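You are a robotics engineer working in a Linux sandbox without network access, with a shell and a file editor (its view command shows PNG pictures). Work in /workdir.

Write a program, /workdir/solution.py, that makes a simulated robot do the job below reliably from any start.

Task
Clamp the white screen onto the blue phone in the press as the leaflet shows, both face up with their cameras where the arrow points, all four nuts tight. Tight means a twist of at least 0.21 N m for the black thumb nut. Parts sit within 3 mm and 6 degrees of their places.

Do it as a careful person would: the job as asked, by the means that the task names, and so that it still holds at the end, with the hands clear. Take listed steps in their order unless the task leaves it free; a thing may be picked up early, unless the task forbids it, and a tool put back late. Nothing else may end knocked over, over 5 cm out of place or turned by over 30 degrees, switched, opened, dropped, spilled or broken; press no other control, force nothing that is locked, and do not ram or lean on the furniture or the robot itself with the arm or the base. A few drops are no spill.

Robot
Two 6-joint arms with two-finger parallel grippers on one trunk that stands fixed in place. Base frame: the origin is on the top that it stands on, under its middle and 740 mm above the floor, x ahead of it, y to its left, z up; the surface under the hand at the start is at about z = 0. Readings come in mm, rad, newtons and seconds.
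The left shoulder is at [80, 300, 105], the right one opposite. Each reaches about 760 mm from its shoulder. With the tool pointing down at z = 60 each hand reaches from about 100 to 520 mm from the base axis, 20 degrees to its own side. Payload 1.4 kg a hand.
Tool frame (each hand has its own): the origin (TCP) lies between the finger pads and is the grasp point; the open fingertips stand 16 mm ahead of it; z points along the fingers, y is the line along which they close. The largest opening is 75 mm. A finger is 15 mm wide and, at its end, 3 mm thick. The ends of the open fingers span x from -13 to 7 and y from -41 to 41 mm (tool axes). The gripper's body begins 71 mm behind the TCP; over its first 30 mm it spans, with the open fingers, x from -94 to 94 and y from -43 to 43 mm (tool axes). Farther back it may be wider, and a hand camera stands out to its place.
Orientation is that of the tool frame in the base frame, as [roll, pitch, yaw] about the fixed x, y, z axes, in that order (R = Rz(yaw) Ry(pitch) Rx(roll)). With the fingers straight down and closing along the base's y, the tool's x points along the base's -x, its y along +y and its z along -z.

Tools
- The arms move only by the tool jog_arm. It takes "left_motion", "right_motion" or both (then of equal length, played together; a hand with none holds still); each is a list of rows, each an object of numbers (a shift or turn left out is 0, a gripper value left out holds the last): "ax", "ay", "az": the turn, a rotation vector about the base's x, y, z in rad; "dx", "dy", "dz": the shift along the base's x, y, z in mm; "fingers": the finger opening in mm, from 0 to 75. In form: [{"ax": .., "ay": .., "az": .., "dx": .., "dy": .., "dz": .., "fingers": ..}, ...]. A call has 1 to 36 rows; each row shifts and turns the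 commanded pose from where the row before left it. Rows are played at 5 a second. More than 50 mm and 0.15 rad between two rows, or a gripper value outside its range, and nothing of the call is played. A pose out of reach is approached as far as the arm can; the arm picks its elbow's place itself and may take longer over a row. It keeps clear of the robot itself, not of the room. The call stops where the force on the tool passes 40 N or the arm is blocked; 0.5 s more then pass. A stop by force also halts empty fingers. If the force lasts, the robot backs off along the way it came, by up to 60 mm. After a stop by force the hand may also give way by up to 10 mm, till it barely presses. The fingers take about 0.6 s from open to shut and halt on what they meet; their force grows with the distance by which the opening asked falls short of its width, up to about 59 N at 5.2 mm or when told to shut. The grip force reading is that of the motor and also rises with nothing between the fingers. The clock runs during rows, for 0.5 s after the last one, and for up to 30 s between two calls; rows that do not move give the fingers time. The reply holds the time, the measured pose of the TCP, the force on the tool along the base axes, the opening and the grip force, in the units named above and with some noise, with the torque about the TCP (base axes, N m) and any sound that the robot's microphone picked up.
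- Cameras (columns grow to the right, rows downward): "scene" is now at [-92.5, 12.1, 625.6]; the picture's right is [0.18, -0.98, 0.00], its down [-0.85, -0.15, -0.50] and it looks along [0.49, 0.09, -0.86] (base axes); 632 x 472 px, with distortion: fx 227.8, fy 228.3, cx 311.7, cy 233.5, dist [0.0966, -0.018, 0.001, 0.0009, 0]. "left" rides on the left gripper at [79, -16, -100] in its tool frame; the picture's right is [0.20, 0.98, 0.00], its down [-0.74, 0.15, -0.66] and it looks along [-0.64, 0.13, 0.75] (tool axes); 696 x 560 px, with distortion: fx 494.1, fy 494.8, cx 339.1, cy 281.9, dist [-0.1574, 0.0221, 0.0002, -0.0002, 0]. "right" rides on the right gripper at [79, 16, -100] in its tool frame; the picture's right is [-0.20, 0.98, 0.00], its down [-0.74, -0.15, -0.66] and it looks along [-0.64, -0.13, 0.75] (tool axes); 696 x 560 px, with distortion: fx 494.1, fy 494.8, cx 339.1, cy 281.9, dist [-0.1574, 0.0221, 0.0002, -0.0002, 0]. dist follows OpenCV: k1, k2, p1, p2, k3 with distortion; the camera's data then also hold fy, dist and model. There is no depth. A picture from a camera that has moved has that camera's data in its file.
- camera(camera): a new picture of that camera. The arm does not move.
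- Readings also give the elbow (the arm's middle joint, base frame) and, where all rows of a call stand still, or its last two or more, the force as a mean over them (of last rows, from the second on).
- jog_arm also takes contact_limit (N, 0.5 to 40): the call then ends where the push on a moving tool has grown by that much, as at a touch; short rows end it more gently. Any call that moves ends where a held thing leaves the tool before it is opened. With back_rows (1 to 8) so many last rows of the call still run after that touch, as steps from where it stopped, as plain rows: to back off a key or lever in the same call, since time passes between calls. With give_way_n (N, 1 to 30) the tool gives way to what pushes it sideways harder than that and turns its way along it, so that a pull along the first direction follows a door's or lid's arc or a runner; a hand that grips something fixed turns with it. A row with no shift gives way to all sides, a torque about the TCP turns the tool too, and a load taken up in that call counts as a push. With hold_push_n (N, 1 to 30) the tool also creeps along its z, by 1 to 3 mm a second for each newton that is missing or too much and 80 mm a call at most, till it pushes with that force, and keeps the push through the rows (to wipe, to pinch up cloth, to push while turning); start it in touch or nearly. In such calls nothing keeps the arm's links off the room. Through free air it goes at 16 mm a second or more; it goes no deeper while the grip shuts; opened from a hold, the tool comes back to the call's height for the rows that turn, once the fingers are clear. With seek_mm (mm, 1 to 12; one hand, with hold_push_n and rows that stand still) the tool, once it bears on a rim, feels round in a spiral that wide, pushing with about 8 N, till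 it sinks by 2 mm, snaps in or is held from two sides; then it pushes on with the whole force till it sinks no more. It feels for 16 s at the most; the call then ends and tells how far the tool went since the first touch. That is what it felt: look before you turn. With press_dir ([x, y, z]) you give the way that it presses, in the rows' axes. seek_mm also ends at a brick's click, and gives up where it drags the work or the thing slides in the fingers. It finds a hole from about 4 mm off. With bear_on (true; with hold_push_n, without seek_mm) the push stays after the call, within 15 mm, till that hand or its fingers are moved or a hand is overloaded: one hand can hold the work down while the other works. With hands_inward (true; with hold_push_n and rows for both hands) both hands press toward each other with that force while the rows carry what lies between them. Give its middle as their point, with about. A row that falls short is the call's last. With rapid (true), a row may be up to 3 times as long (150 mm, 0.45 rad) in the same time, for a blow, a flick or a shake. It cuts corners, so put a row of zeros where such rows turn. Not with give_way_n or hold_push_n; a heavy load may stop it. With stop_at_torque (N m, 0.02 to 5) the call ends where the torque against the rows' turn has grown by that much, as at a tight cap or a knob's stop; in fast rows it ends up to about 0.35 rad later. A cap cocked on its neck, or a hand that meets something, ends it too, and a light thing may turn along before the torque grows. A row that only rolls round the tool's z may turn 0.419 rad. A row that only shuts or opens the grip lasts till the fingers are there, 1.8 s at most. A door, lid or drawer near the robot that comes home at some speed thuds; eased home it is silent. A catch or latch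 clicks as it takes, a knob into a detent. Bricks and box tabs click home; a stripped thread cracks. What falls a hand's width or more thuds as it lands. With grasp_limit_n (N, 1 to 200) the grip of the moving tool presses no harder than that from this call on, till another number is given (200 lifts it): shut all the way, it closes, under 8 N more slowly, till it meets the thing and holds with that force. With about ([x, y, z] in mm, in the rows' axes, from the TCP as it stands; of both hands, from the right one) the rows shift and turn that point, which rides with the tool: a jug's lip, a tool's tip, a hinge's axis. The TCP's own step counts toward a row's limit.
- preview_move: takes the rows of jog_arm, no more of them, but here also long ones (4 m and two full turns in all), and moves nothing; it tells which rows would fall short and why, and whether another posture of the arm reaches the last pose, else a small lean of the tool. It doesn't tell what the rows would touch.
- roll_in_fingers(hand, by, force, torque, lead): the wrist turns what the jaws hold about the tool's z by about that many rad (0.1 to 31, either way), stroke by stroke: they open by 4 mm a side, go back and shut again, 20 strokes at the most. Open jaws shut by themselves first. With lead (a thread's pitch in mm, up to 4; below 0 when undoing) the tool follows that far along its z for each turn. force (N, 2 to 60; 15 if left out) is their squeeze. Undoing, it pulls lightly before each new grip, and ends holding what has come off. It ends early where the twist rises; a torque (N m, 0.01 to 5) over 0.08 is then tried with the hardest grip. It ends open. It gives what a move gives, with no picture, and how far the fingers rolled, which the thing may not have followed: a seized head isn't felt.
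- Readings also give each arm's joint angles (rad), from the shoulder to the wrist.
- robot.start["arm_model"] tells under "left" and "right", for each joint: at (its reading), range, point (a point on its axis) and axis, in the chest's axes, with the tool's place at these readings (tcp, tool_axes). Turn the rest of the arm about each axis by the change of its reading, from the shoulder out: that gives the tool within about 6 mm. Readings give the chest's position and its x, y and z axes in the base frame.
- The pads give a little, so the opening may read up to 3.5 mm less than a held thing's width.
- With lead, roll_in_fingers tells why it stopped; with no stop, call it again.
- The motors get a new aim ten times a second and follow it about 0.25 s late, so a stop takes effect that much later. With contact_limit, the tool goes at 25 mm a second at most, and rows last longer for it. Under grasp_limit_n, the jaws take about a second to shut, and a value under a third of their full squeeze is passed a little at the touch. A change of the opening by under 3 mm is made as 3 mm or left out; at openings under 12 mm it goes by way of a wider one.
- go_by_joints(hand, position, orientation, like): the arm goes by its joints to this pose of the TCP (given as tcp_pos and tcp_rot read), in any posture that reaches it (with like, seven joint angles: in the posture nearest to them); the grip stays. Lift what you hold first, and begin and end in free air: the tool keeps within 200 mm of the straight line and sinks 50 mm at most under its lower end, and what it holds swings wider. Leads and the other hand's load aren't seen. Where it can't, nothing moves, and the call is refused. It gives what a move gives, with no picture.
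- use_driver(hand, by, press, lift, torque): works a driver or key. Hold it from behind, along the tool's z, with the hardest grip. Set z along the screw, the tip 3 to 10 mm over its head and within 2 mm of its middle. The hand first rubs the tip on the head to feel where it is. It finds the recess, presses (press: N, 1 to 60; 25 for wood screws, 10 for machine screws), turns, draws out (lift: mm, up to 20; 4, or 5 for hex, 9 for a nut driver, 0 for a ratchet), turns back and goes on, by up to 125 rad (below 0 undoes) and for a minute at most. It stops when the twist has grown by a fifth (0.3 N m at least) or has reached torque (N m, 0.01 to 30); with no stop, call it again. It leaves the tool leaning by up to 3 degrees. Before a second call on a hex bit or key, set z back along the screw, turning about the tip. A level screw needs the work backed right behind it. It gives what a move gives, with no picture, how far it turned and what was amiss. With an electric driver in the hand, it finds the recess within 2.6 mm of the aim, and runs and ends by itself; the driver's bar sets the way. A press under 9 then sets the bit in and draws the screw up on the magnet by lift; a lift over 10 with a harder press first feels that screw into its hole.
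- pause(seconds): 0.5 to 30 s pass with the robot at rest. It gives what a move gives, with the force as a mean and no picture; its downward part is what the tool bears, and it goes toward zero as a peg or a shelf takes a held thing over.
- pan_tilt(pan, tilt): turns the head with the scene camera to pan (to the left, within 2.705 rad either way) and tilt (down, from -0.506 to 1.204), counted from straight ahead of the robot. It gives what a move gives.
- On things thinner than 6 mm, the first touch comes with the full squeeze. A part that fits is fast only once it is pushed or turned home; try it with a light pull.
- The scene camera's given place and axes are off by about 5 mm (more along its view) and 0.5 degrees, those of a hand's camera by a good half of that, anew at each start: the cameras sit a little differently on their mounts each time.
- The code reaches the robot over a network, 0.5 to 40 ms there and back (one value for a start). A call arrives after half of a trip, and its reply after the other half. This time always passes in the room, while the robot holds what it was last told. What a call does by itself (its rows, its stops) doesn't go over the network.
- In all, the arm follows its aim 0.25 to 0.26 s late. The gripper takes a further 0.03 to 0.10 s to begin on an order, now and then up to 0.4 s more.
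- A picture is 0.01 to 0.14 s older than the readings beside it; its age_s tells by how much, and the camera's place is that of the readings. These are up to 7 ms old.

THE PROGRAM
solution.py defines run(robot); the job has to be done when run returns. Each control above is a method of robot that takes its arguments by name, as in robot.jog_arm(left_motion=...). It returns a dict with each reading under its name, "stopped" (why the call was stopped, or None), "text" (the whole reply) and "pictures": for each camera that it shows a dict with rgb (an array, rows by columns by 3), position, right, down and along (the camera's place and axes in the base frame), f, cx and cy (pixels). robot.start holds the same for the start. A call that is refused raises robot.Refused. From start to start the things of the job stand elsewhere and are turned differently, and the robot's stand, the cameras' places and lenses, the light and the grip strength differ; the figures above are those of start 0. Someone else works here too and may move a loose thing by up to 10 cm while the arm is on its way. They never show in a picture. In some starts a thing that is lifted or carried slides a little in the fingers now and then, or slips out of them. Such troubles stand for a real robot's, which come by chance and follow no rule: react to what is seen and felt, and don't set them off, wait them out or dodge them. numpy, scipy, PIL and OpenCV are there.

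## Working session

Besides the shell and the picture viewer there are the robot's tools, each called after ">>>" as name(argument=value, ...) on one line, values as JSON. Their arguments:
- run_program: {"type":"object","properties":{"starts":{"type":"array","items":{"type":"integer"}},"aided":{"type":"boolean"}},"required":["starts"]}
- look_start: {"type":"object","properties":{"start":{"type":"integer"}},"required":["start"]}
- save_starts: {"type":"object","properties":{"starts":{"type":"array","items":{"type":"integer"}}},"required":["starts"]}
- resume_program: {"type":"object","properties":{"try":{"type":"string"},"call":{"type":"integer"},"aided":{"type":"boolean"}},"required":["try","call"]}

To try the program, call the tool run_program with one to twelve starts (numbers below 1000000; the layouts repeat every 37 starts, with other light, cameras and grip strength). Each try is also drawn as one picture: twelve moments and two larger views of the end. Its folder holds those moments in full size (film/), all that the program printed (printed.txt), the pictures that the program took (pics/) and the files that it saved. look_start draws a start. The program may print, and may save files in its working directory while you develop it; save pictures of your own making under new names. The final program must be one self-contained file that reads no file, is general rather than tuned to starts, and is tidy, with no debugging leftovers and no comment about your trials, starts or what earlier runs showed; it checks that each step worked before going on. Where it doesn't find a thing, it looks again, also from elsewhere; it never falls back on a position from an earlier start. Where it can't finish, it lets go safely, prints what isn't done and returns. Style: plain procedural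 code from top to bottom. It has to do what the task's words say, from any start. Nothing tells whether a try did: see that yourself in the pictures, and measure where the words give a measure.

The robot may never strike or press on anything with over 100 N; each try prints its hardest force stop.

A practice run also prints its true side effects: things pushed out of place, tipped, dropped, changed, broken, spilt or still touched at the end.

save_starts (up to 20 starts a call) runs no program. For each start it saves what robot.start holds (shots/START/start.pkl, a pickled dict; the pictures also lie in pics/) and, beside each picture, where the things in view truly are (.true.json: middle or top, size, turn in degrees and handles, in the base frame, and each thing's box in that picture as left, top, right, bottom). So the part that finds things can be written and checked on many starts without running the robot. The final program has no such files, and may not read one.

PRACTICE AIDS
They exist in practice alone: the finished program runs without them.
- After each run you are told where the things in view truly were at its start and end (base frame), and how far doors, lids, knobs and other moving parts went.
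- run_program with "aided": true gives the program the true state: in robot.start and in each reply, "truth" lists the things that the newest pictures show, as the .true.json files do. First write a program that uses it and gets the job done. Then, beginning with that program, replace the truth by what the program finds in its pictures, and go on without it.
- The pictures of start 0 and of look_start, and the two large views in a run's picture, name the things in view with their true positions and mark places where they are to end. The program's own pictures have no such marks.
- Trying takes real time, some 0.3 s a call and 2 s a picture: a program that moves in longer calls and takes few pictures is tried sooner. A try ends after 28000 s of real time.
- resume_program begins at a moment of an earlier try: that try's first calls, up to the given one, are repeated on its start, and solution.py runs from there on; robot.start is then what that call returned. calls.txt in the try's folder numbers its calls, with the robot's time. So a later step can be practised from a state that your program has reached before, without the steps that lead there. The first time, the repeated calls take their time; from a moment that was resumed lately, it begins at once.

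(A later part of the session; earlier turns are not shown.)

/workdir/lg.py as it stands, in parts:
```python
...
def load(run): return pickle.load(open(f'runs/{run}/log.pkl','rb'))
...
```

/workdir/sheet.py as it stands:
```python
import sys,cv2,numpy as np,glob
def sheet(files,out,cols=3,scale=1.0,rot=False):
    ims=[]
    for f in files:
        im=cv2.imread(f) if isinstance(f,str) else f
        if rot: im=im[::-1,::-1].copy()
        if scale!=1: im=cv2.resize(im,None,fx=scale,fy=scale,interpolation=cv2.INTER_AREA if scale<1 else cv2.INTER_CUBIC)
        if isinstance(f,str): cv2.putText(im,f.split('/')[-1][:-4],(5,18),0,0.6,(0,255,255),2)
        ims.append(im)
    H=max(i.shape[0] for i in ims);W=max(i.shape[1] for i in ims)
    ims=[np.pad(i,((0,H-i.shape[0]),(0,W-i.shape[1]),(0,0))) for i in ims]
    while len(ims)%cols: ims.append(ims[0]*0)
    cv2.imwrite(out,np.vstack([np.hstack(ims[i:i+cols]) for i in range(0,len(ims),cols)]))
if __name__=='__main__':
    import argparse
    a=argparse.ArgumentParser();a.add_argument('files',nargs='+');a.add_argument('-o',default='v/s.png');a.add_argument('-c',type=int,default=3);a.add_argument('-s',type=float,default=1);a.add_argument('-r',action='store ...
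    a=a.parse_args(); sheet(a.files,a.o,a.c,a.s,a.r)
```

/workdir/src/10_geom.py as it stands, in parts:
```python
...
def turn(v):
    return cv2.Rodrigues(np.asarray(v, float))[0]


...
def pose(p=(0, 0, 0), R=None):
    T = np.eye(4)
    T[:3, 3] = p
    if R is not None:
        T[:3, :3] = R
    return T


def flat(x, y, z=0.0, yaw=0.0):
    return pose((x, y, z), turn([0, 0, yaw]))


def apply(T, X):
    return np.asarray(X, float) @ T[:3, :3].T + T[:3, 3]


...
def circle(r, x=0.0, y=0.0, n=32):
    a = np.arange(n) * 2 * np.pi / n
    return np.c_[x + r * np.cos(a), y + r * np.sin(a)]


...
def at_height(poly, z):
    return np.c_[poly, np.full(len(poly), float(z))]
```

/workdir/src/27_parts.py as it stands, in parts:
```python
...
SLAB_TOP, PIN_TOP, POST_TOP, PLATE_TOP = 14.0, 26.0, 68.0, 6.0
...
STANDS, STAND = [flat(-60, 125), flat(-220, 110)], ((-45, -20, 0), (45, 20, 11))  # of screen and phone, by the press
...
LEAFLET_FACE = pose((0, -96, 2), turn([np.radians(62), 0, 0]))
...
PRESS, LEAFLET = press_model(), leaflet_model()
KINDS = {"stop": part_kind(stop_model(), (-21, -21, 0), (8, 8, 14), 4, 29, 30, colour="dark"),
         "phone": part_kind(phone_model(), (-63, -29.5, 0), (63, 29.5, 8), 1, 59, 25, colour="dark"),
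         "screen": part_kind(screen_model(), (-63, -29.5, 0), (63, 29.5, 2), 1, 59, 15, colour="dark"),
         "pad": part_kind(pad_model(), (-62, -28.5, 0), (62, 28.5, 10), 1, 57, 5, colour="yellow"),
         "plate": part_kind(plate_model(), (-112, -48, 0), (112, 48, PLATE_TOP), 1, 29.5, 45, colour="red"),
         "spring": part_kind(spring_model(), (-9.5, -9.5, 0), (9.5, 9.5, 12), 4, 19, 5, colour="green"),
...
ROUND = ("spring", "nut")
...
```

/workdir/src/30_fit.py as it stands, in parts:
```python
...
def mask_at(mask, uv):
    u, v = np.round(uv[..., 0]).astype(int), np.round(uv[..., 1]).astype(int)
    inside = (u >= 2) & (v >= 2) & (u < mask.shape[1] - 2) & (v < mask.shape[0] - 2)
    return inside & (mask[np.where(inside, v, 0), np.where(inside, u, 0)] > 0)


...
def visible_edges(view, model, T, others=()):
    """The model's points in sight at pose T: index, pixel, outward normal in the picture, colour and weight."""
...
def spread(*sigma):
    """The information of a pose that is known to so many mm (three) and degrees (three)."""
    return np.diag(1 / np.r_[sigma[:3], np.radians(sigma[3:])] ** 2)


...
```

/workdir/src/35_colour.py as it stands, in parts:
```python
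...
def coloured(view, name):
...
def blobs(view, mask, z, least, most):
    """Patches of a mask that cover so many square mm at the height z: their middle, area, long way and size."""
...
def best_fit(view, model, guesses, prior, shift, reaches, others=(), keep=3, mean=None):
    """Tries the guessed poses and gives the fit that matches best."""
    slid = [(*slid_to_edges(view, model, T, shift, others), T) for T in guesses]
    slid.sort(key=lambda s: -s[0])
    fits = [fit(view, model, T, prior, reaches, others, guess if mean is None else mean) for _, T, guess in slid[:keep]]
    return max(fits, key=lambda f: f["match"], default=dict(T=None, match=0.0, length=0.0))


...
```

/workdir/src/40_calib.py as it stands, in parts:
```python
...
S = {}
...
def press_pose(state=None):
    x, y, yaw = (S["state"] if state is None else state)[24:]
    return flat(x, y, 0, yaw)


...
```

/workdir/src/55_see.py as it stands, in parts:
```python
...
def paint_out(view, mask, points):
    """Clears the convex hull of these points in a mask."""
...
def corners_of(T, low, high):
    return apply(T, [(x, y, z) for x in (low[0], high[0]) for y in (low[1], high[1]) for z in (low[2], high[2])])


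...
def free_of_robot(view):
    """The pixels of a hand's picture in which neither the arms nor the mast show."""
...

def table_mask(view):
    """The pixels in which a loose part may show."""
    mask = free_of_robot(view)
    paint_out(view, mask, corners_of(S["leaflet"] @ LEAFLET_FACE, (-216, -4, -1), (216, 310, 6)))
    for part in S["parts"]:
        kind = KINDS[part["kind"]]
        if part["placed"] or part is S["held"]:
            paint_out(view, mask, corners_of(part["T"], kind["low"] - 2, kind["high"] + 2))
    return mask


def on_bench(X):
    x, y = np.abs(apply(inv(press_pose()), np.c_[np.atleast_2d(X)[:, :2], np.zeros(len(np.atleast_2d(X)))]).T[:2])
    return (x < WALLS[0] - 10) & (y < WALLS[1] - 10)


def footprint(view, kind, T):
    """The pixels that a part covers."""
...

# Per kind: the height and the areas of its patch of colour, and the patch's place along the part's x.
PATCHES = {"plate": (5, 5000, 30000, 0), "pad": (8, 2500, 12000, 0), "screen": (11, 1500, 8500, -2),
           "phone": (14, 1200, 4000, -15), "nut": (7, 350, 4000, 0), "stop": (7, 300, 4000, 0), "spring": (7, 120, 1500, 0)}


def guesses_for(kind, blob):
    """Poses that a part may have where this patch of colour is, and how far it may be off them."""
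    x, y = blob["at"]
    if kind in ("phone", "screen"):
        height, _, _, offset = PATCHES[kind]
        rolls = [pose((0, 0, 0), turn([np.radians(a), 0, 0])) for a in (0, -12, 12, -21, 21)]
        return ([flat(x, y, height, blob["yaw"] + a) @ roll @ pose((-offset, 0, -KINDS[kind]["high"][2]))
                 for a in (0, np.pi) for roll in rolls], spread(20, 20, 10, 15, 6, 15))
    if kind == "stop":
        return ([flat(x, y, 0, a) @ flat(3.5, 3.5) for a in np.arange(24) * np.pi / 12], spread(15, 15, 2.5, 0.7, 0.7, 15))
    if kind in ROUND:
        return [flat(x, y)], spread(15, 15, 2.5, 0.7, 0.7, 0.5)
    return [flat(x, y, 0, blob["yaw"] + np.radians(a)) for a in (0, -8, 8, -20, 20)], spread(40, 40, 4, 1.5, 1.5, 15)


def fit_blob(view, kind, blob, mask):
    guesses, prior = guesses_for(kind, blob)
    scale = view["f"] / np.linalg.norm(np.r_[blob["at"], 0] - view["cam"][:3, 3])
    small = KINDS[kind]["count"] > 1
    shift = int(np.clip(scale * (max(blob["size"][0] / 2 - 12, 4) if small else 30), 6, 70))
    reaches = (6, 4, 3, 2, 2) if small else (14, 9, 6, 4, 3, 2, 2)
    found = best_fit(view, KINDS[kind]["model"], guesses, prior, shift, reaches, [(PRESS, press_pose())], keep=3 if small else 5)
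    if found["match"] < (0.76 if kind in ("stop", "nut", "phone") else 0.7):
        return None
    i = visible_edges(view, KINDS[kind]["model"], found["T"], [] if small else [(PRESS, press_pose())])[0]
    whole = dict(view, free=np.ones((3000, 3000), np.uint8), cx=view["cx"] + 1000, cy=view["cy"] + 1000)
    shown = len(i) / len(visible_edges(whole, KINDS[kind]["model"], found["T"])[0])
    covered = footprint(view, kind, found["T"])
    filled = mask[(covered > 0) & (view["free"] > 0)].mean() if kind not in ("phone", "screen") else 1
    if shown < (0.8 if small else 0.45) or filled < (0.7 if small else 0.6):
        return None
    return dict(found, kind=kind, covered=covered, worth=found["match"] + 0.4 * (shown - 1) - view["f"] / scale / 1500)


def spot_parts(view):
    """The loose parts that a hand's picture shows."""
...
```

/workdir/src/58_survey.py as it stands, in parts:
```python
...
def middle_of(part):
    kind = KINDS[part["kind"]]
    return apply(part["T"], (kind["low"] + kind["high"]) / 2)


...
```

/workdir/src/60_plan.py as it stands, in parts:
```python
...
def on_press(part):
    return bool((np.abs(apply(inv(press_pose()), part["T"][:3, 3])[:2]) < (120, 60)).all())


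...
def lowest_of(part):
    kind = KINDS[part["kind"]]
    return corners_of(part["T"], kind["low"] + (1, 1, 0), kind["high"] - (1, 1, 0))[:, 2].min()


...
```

```bash
cd /workdir && for f in runs/013_start1 runs/016_start6 runs/017_start12 runs/020_start9 runs/025_start14 runs/025_start4 runs/028_start17 runs/028_start21; do echo "== $f"; grep -B2 -A4 -E "held thing left" $f/log.txt | cut -c1-150 | head -16; done; cat dv.py | head -70; cat runs/028_start17/printed.txt | tail -5
```

```text
== runs/013_start1
[633 p138] nut (99.8 37.4 60.8 y179.8 t0.3)
[635 p138]   settle True [ 1.5 -0.4  0.2  0.2 -0.3 -0. ] F [2.5 1.8 0.7]
[636 p138]   STOP jog_arm stopped in row 1 (right hand): the held thing left the tool; the commanded pose is now the measured one []
[637 p138] stroke 1 None miss [-3.5  0.2  1.2 -0.   0.6  0.5] F [2.1 0.  5.3] T [-0.04, 0.01, 0.02] 0.0
[640 p138]   settle True [-0.9 -0.6 -1.2  0.   0.   0. ] F [-0.8  0.3 -0.2]
[642 p138] stroke 2 None miss [-1.6  0.5 -0.   0.4  0.6  1.4] F [2.9 0.4 2.5] T [0.09, 0.0, 0.16] 7.2
[645 p138]   settle True [-0.4 -0.4 -0.5  0.2 -0.1 -0.2] F [-2.  -1.3 -0.9]
--
[901 p161] stroke 4 None miss [-2.2 -1.1  1.9 -0.1 -0.   0.8] F [0.  0.2 3.2] T [0.0, -0.03, 0.02] 0.0
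[904 p161]   settle True [ 0.7 -0.5 -0.1 -0.2  0.  -0.1] F [-0.5 -0.9 -1.5]
[905 p161]   STOP jog_arm stopped in row 1 (right hand): the held thing left the tool; the commanded pose is now the measured one []
[906 p161] stroke 5 None miss [-1.4 -0.1  2.3  0.2 -0.1  0.4] F [-1.4 -1.3  4.1] T [0.07, -0.08, -0.01] 0.0
[909 p161]   settle True [ 0.5 -0.6 -1.5 -0.1 -0.  -0.2] F [3.8 3.7 0.9]
[911 p161] stroke 6 None miss [-0.7  0.7  1.7 -0.  -0.2  0.5] F [0.8 0.3 0.2] T [0.07, 0.01, -0.01] 18.0
[914 p162]  refit nut 0.08 33 d [-0.1  0.  -2.2  0.  -0.  -0. ]
--
== runs/016_start6
[566 p141]   settle True [-0.6  0.2  0.  -0.1 -0.   0.2] F [-3.1 -3.2 -2.1]
[566 p141] AT 0 right (98.1 35.6 50.4 y89.9 t0.0)
[568 p141]   STOP jog_arm stopped in row 12 (right hand): the held thing left the tool; the commanded pose is now the measured one []
[568 p141] stroke [-11.3  17.7   4.6   5.1   3.3   0.9] [-5.8 -3.  -2.3] [0.01, 0.0, -0.07] 9.1 0.2
[570 p141] stroke [ 0.4 -2.3 -0.7 -0.5 -0.2  1.7] [ 0.6 -0.1  0.3] [0.03, -0.01, 0.24] 29.1 17.9
[572 p142] press right 0.88 377 (325.7 72.0 0.0 y-89.9 t0.0)
[572 p142]  refit nut 0.90 329 d [-0.3  0.5  1.3 -0.2  0.2 -0. ]
--
[659 p155] AT 3 left (-98.5 35.4 51.2 y89.9 t0.0)
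[661 p155] stroke [-1.  -1.  -0.7 -0.6  0.3  1.2] [ 2.9 -3.5  0.8] [-0.02, 0.08, 0.23] 28.3 32.8
[663 p155]   STOP jog_arm stopped in row 9 (left hand): the held thing left the tool; the commanded pose is now the measured one []
[663 p155] stroke [  7.8 -21.6  -2.2  -6.1   2.   68.3] [ 0.1 -0.5 -0.6] [-0.08, -0.04, 0.0] 0.0 43.0
[665 p156] press left 0.81 229 (325.7 72.0 0.0 y-89.9 t0.0)
[665 p156]  refit nut 0.71 285 d [-0.4 -0.5  0.9  0.2 -0.   0. ]
[665 p156] 40 32 3 l 0 3.9 [0.23, -0.0] (-98.0 35.0 51.3  real 17 sim 24
== runs/017_start12
[167 p59]  refit screen 0.95 1822 d [-2.1 -0.4 -1.8 -1.7  0.1  0.4]
[167 p59] TAKE True gap 56.8 grip 13.3
[168 p59]   STOP jog_arm stopped in row 6 (left hand): the held thing left the tool; the commanded pose is now the measured one []
[168 p59] TRAVEL FAILED left (325.5 -76.8 95.6 y90.7 t164.5)
[168 p59] PUT False
[170 p59] RID True
[172 p60] press left 0.72 966 (325.3 -78.0 0.0 y-90.0 t0.0)
== runs/020_start9
[413 p124]   settle True [-0.7 -0.5  0.5 -0.1  0.3  0.4] F [-0.8 -0.9  1.8]
[414 p124]   mv 1 miss [ 0.5  1.1 -0.3  0.   0.2  0.1] F [ 2.4 -1.   0.4]
[416 p124]   STOP jog_arm stopped in row 4 (right hand): the held thing left the tool; the commanded pose is now the measured one []
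[418 p124] RID True
[418 p124] TAKE False gap 74.9 grip 0.0
[420 p125] press right none
[420 p125] spot nut1.00@248,-436
== runs/025_start14
== runs/025_start4
== runs/028_start17
[52 p23]  refit stop 0.95 346 d [-0.  -0.1 -0.2 -0.1  0.1 -0. ]
[52 p23] press right 0.89 1671 (326.1 -177.7 0.0 y-90.1 t0.0)
[53 p23]   STOP jog_arm stopped in row 3 (right hand): the held thing left the tool; the commanded pose is now the measured one []
[53 p23]   settle False [ 0.4  1.3 -0.   0.3 -0.1  0.2] F [ 0.2  0.  -0.5]
[55 p24] PUT False
[55 p24] PUT False
[55 p24] PUT False
== runs/028_start21
[256 p86]   settle True [-0.6  0.3  0.9  0.1  0.1  0.1] F [0.2 0.2 1.6]
[257 p86]   mv 1 miss [-0.2 -0.   0.7  0.1  0.1  0.1] F [-0.1 -1.1  1.8]
[259 p86]   STOP jog_arm stopped in row 4 (right hand): the held thing left the tool; the commanded pose is now the measured one []
[261 p86] RID None
[261 p86] TAKE False gap 74.8 grip 0.0
[263 p87] press right 0.91 406 (325.1 -78.6 0.0 y-89.7 t0.0)
[263 p87] spot plate0.95@399,-347
import glob,json,pickle,sys,time
for f in sorted(glob.glob('/workdir/src/[0-9]*.py')):
    exec(compile(open(f).read(),f,'exec'))
from sheet import sheet
np.set_printoptions(precision=2,suppress=True,linewidth=200)
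def rawview(p):
    R=np.array([p['right'],p['down'],p['along']]).T; U,_,V=np.linalg.svd(R)
    im=p['rgb']
    return dict(rgb=im,img=cv2.GaussianBlur(im.astype(np.float32),(0,0),0.7),f=p['f'],fy=p['fy'],cx=p['cx'],cy=p['cy'],dist=np.array(p['dist'],float),cam=pose(p['position'],U@V),free=np.ones(im.shape[:2],np.uint8))
def fileview(path):
    p=json.load(open(path+'.json')); p['rgb']=cv2.imread(path+'.png')[:,:,::-1].copy(); return rawview(p)
def overlay(view,items,s=2,gamma=0.7,crop=None,reach=3,rot=True):
    im=(255*(view['rgb'][:,:,::-1]/255.)**gamma).astype(np.uint8)
    im=cv2.resize(im,None,fx=s,fy=s,interpolation=cv2.INTER_CUBIC)
    for it in items:
        model,T=it[:2]
        i,uv,n,c,w=visible_edges(view,model,T,it[2] if len(it)>2 else ())
        if not len(i): continue
        o,t=find_edges(view,uv,n,c,reach)
        for u,oo,tt in zip(uv,o,t):
            col=(0,255,0) if abs(oo)<0.5 and tt>0.3 else (0,255,255) if abs(oo)<1 and tt>0.3 else (255,0,0) if tt<=0.3 else (0,0,255)
            cv2.circle(im,(int(((u[0]+.5)*s-.5)*16),int(((u[1]+.5)*s-.5)*16)),14,col,-1,cv2.LINE_AA,4)
    if crop is not None:
        x,y,r=[int(v*s) for v in crop]; im=np.pad(im,((r,r),(r,r),(0,0)))[max(y,0):y+2*r,max(x,0):x+2*r]
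    return im[::-1,::-1].copy() if rot else im
def mount_fit(views,h,gaps):
    M=nominal_mount(h); T=None
    c=M[:3,3]; A=np.eye(6); A[:3,3:]=-np.array([[0,-c[2],c[1]],[c[2],0,-c[0]],[-c[1],c[0],0]])
    info=A.T@spread(2.5,2.5,3.5,0.25,0.25,0.25)@A; mean=np.eye(4)
    for v,g in zip(views,gaps):
        v=dict(v); v['cam']=M; v['free']=np.ones_like(v['free']); v['free'][440:]=0
        m=finger_model(g)
        if T is None:
            sc,T=slid_to_edges(v,m,np.eye(4),28); T=fit(v,m,T,info,(12,8,6,4),mean=mean)['T']
        r=fit(v,m,T,info,(3,2,2),mean=mean); T=mean=r['T']; info=info+r['info']
    return inv(T)@M
def toolpose(last,h): return pose(last[h+'_tcp_pos'],Rotation.from_euler('xyz',last[h+'_tcp_rot']).as_matrix())
def balanced(v,tab=None):
    tab=table_colour(v) if tab is None else tab
    v['img']=(v['img']*(150/tab)).astype(np.float32); v['tab']=tab; return v
def setup(s,L=None,M=None):
    import mont
    st=mont.load(s); S['arm']={h:arm_of(st,h) for h in HANDS}
    v=balanced(rawview(st['pictures']['scene'])); begin_filter(find_press(v)['T']); S['tab']={}
    if M is None:
        from lg import pic
        M={}
        for h in HANDS:
            ls=[l for l in L if l['name']=='fing' and l['cam']==h][:5]
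            M[h]=mount_fit([rawview(pic(l)) for l in ls],h,[l['last'][h+'_finger_gap'] for l in ls])
    S['mount']=M
def handview(p,h,last=None,gap=75.1):
    v=rawview(p) if isinstance(p,dict) else fileview(p); M=S['mount'][h]
    T=toolpose(last,h) if last else v['cam']@inv(S['given'][h])
    if last: gap=last[h+'_finger_gap']; S.setdefault('given',{})[h]=inv(T)@v['cam']
    v.update(hand=h,reading=T,cam=corrected(h,T)@M); v['free']=free_of_gripper(v,M,gap)
    if h not in S['tab']: S['tab'][h]=table_colour(v)
    return balanced(v,S['tab'][h])
def topdown(v,T,z,a,b,s=6):
    g=np.stack(np.meshgrid(np.arange(-a,a,1/s),-np.arange(-b,b,1/s)),-1); uv=pixels_of(v,apply(T,np.dstack([g,np.full(g.shape[:2],z)]))).astype(np.float32)
    im=cv2.remap(v['rgb'][:,:,::-1].copy(),uv,None,cv2.INTER_CUBIC)
    for x in range(-int(a//10)*10,int(a),10): cv2.line(im,(int((x+a)*s),0),(int((x+a)*s),8 if x else 20),(0,255,255))
    for y in range(-int(b//10)*10,int(b),10): cv2.line(im,(0,int((b-y)*s)),(8 if y else 20,int((b-y)*s)),(0,255,255))
    return im
def state0(s,last=None):
    import mont
    S.update(pickle.load(open(f'S{s}.pkl','rb'))); S['parts']=[]; S['held']=None; S['leaflet']=pickle.load(open('leaf.pkl','rb'))[s]
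def fullview(l):
    S['reply']=l['last']; v=handview(l['reply']['pictures'][l['cam']],l['cam'],l['last']); paint_out_arms(v,l['cam']); return v
def loadp(run,n):
real 335 0.00 0.00 0.00 0.00
Not done: putting in place: stop, phone, screen, pad, plate, spring, nut; tightening the nuts
```

```bash
cd /workdir && python3 - <<'E'
import json,glob
t=json.load(open(glob.glob('shots/0/pics/*scene*.true.json')[0]))
print(str(t)[:900])
E
grep -h -B1 "SITS" runs/028*/log.txt | grep refit | awk '{print $4,$5}' | sort | awk '{a[$1]=a[$1]" "$2} END{for(k in a) print k,a[k]}' | cut -c1-300; sed -n 70,120p dv.py
```

```text
{'time_s': 0.0, 'things': [{'name': 'corner stop', 'centre': [557.0, 252.0, 7.0], 'size': [29.0, 29.0, 14.0], 'yaw': 171.0, 'tilt': 0, 'foot_top_z': [0.0, 14.0], 'box': [276, 156, 284, 166]}, {'name': 'corner stop', 'centre': [176.0, 160.0, 7.0], 'size': [29.0, 29.0, 14.0], 'yaw': 20.0, 'tilt': 0, 'foot_top_z': [0.0, 14.0], 'box': [274, 248, 285, 259]}, {'name': 'corner stop', 'centre': [358.0, 262.0, 7.0], 'size': [29.0, 29.0, 14.0], 'yaw': -137.0, 'tilt': 0, 'foot_top_z': [0.0, 14.0], 'box': [259, 196, 269, 206]}, {'name': 'corner stop', 'centre': [170.0, -25.0, 7.0], 'size': [29.0, 29.0, 14.0], 'yaw': -74.0, 'tilt': 0, 'foot_top_z': [0.0, 14.0], 'box': [335, 259, 347, 271]}, {'name': 'blue phone body', 'centre': [436.0, 255.0, 15.0], 'size': [126.0, 59.0, 8.0], 'yaw': -89.0, 'tilt': 0, 'foot_top_z': [11.0, 19.0], 'box': [252, 174, 291, 192]}, {'name': 'white screen', 'centre': [440.0,
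screen  0.99 1.00 1.00 1.00 1.00 1.00 1.00 1.00 1.00 1.00 1.00
pad  0.97 0.99 1.00 1.00 1.00 1.00 1.00 1.00 1.00 1.00
nut  0.76 0.80 0.81 0.82 0.83 0.83 0.84 0.84 0.84 0.84 0.84 0.85 0.85 0.86 0.86 0.86 0.86 0.87 0.87 0.87 0.87 0.88 0.88 0.88 0.88 0.88 0.89 0.89 0.89 0.90 0.90 0.90 0.90 0.90 0.91 0.91 0.92 0.92 0.93
plate  0.80 0.85 0.86 0.86 0.87 0.88 0.88 0.89 0.89 0.92
phone  0.99 0.99 0.99 0.99 1.00 1.00 1.00 1.00 1.00 1.00 1.00
spring  0.63 0.65 0.67 0.69 0.70 0.70 0.70 0.72 0.73 0.75 0.75 0.75 0.75 0.76 0.76 0.76 0.76 0.77 0.78 0.78 0.79 0.79 0.80 0.81 0.81 0.82 0.82 0.82 0.84 0.84 0.84 0.85 0.85 0.85 0.86 0.86 0.87 0.88 0.89 0.91
stop  0.84 0.86 0.92 0.93 0.94 0.94 0.94 0.94 0.95 0.95 0.95 0.95 0.95 0.95 0.96 0.96 0.96 0.96 0.96 0.96 0.97 0.97 0.97 0.97 0.97 0.97 0.97 0.97 0.97 0.97 0.97 0.98 0.98 0.98 0.98 0.98 0.98 0.99 0.99 0.99 0.99 1.00 1.00 1.00 1.00 1.00 1.00
def loadp(run,n):
    import glob
    d=pickle.load(open(glob.glob(f'/workdir/runs/{run}*/st/p{n}.pkl')[0],'rb'))
    v=d.pop('view'); v['rgb']=cv2.imdecode(d.pop('jpg'),1); v['free']=np.unpackbits(d.pop('free')).reshape(v['rgb'].shape[:2])
    S.update(d); v['img']=cv2.GaussianBlur(v['rgb'].astype(np.float32),(0,0),0.7)*(150/S['table'][v['hand']]).astype(np.float32); return v
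def ps(T): return '(%.1f %.1f %.1f y%.1f t%.1f)'%(*T[:3,3],np.degrees(yaw_of(T)),np.degrees(tilt_of(T)))
def cropat(v,X,r=110,s=2,items=(),gamma=0.8):
    u=pixels_of(v,X); return overlay(v,items,s,gamma,crop=(max(0,min(u[0],696)),max(0,min(u[1],560)),r))
def loadst(run,name):
    import glob
    S.clear(); S.update(pickle.load(open(glob.glob(f'/workdir/runs/{run}*/st/{name}.pkl')[0],'rb')))
def loadv(f):
    d=pickle.load(open(f,'rb')); v=d.pop('view'); v['rgb']=cv2.imdecode(d.pop('jpg'),1); v['free']=np.unpackbits(d.pop('free')).reshape(v['rgb'].shape[:2]); S.update(d); S.setdefault('leaflet doubt',np.eye(6)); v['img']=cv2.GaussianBlur(v['rgb'].astype(np.float32),(0,0),0.7)*(150/S['table'][v['hand']]).astype(np.float32); return v
```

```bash
cd /workdir && python3 - <<'E'
import re
def sub(f,a,b,n=1):
    s=open(f).read(); assert s.count(a)>=1,(f,a); open(f,'w').write(s.replace(a,b) if n==0 else s.replace(a,b,n))
f='src/55_see.py'
s=open(f).read()
i=s.index('def table_mask'); j=s.index('def on_bench')
s=s[:i]+'''def table_mask(view, fallen=None):
    """The pixels in which a loose part may show; a fallen kind may also lie on the placed parts of other kinds."""
    mask = free_of_robot(view)
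    paint_out(view, mask, corners_of(S["leaflet"] @ LEAFLET_FACE, (-216, -4, -1), (216, 310, 6)))
    for part in S["parts"]:
        kind = KINDS[part["kind"]]
        if part is S["held"] or (part["placed"] and fallen in (None, part["kind"])):
            paint_out(view, mask, corners_of(part["T"], kind["low"] - 2, kind["high"] + 2))
        elif part["kind"] == "plate" and fallen == "nut":
            paint_out(view, mask, apply(part["T"], KNOB))
    return mask


'''+s[j:]
i=s.index('# Per kind: the height')
s=s[:i]+'''# Per kind: the height and the areas of its patch of colour, and the patch's place along the part's x.
PATCHES = {"plate": (5, 5000, 45000, 0), "pad": (8, 2500, 12000, 0), "screen": (11, 1500, 8500, -2),
           "phone": (14, 1200, 4000, -15), "nut": (7, 350, 4000, 0), "stop": (7, 300, 4000, 0), "spring": (7, 120, 1500, 0)}
KNOB = np.vstack([at_height(circle(r, n=12), z) for r, z in ((10, PLATE_TOP), (16, 14), (16, 34))])


def usual_guesses(view, kind, blob):
    """Poses that a part may have where this patch of colour is, and how far it may be off them."""
    x, y = blob["at"]
    if kind in ("phone", "screen"):
        height, _, _, offset = PATCHES[kind]
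        rolls = [pose((0, 0, 0), turn([np.radians(a), 0, 0])) for a in (0, -12, 12, -21, 21)]
        return ([flat(x, y, height, blob["yaw"] + a) @ roll @ pose((-offset, 0, -KINDS[kind]["high"][2]))
                 for a in (0, np.pi) for roll in rolls], spread(20, 20, 10, 15, 6, 15))
    if kind == "stop":
        return ([flat(x, y, 0, a) @ flat(3.5, 3.5) for a in np.arange(24) * np.pi / 12], spread(15, 15, 2.5, 0.7, 0.7, 15))
    if kind in ROUND:
        return [flat(x, y)], spread(15, 15, 2.5, 0.7, 0.7, 0.5)
    return [flat(x, y, 0, blob["yaw"] + np.radians(a)) for a in (0, -8, 8, -20, 20)], spread(40, 40, 4, 1.5, 1.5, 15)


def seen_at(view, kind, blob, z):
    """Where the middle of a patch of colour is, if it is at the height z."""
    eye = view["cam"][:3, 3]
    way = np.r_[blob["at"], PATCHES[kind][0]] - eye
    return eye + way * (z - eye[2]) / way[2]


def levels_under(view, kind, blob):
    """The heights of what a part may lie on that shows in this patch."""
    tops = [(press_pose(), (120, 60, SLAB_TOP))] + [(press_pose() @ T, STAND[1]) for T in STANDS]
    tops += [(part["T"], KINDS[part["kind"]]["high"]) for part in S["parts"] if part["kind"] not in SMALL + (kind,)]
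    if kind not in SMALL:
        tops += [(press_pose(), (60, 20, 28)), (press_pose(), (50, 10, POST_TOP))]
    levels = []
    for top, T, high in sorted(((T[2, 3] + high[2], T, high) for T, high in tops), key=lambda top: -top[0]):
        inside = (high - np.abs(apply(inv(T), seen_at(view, kind, blob, top + 6))))[:2].min()
        if inside > -10 - KINDS[kind]["high"][1]:
            levels.append(top)
        if inside > 12 and kind in SMALL:
            return levels
    return levels + [0]


def fallen_guesses(view, kind, blob):
    """Poses in which a part may have come to rest after a fall, and how far it may be off them."""
    rests, yaws = [(0, 0), (0.3, 0), (-0.3, 0), (0, 0.2), (0, -0.2)], blob["yaw"] + np.array([0, np.pi])
    if kind in SMALL:
        rests = [(0, 0), (0, 0.5), (0, np.pi / 2)] + [(0, -0.5), (0.5, 0), (-0.5, 0), (-np.pi / 2, 0)] * (kind == "stop")
        yaws = np.arange(16) * np.pi / 8
    middle = (-3.5, -3.5, 7) if kind == "stop" else (PATCHES[kind][3], 0, KINDS[kind]["high"][2] / 2)
    guesses = []
    for level in levels_under(view, kind, blob):
        for rest in rests:
            T = pose(R=turn([*rest, 0])) @ pose(-np.array(middle))
            at = seen_at(view, kind, blob, level - lowest_of(dict(kind=kind, T=T)))
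            guesses += [flat(*at, yaw) @ T for yaw in yaws[:1 if kind in ROUND and not any(rest) else None]]
    return guesses, spread(8, 8, 8, 10, 10, 0.5 if kind in ROUND else 15)


def fit_blob(view, kind, blob, mask, guesser):
    guesses, prior = guesser(view, kind, blob)
    scale = view["f"] / np.linalg.norm(np.r_[blob["at"], 0] - view["cam"][:3, 3])
    small, model = kind in SMALL, KINDS[kind]["model"]
    shift = int(np.clip(scale * (max(blob["size"][0] / 2 - 12, 4) if small else 30), 6, 70))
    reaches = (6, 4, 3, 2, 2) if small else (14, 9, 6, 4, 3, 2, 2)
    keep = (3 if small else 5) + len(guesses) // 25
    found = best_fit(view, model, guesses, prior, shift, reaches, [(PRESS, press_pose())], keep)
    if found["match"] < (0.76 if kind in ("stop", "nut", "phone") else 0.7):
        return None
    if on_press(found) and middle_of(dict(found, kind=kind))[2] < SLAB_TOP:
        return None
    i = visible_edges(view, model, found["T"], [] if small else [(PRESS, press_pose())])[0]
    whole = dict(view, free=np.ones((3000, 3000), np.uint8), cx=view["cx"] + 1000, cy=view["cy"] + 1000)
    shown = len(i) / len(visible_edges(whole, model, found["T"])[0])
    covered = footprint(view, kind, found["T"])
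    filled = mask[(covered > 0) & (view["free"] > 0)].mean() if kind not in ("phone", "screen") else 1
    if shown < (0.8 if small else 0.45) or filled < (0.7 if small else 0.6):
        return None
    return dict(found, kind=kind, covered=covered, worth=found["match"] + 0.4 * (shown - 1) - view["f"] / scale / 1500)


def spot_group(view, group, allowed, spotted, guesser):
    """Adds to the spotted parts those of these kinds, which are alike in colour, that show in the allowed pixels."""
    mask, known = coloured(view, KINDS[group[0]]["colour"]), 0
    height, least, most = PATCHES[group[0]][0], min(PATCHES[k][1] for k in group), max(PATCHES[k][2] for k in group)

    def cover(found):
        allowed[cv2.dilate(found["covered"], np.ones((7, 7), np.uint8)) > 0] = 0
        if found["kind"] == "plate":
            paint_out(view, allowed, apply(found["T"], KNOB))

    patches = cv2.morphologyEx(mask * allowed, cv2.MORPH_OPEN, np.ones((3, 3), np.uint8))
    for blob in blobs(view, patches, height, least, most):
        sight = np.r_[blob["at"], 0] - view["cam"][:3, 3]
        if not on_bench(blob["at"]) or np.linalg.norm(sight) > 600 or not mask_at(allowed | ~patches, blob["pixel"]):
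            continue
        fits = [fit_blob(view, kind, blob, mask, guesser) for kind in group if PATCHES[kind][1] < blob["area"] < PATCHES[kind][2]]
        best = max(filter(None, fits), key=lambda f: f["match"], default=None)
        if best and allowed[best["covered"] > 0].mean() > 0.4:
            spotted.append(best)
            cover(best)
'''
E
echo; grep -n "count\"\] > 1\|last seen\|on_side\|middle_of(part):" src/*.py
```

```text
src/55_see.py:140:    small = KINDS[kind]["count"] > 1
src/58_survey.py:103:def middle_of(part):
src/60_plan.py:42:def on_side(part):
src/60_plan.py:166:    rolls = (0,) + ROLLS * (KINDS[part["kind"]]["count"] > 1)
src/65_handle.py:18:    if on_side(part):
src/80_main.py:11:    S["last seen"] = near
src/80_main.py:33:        search([kind], S.get("last seen"), 20)
```

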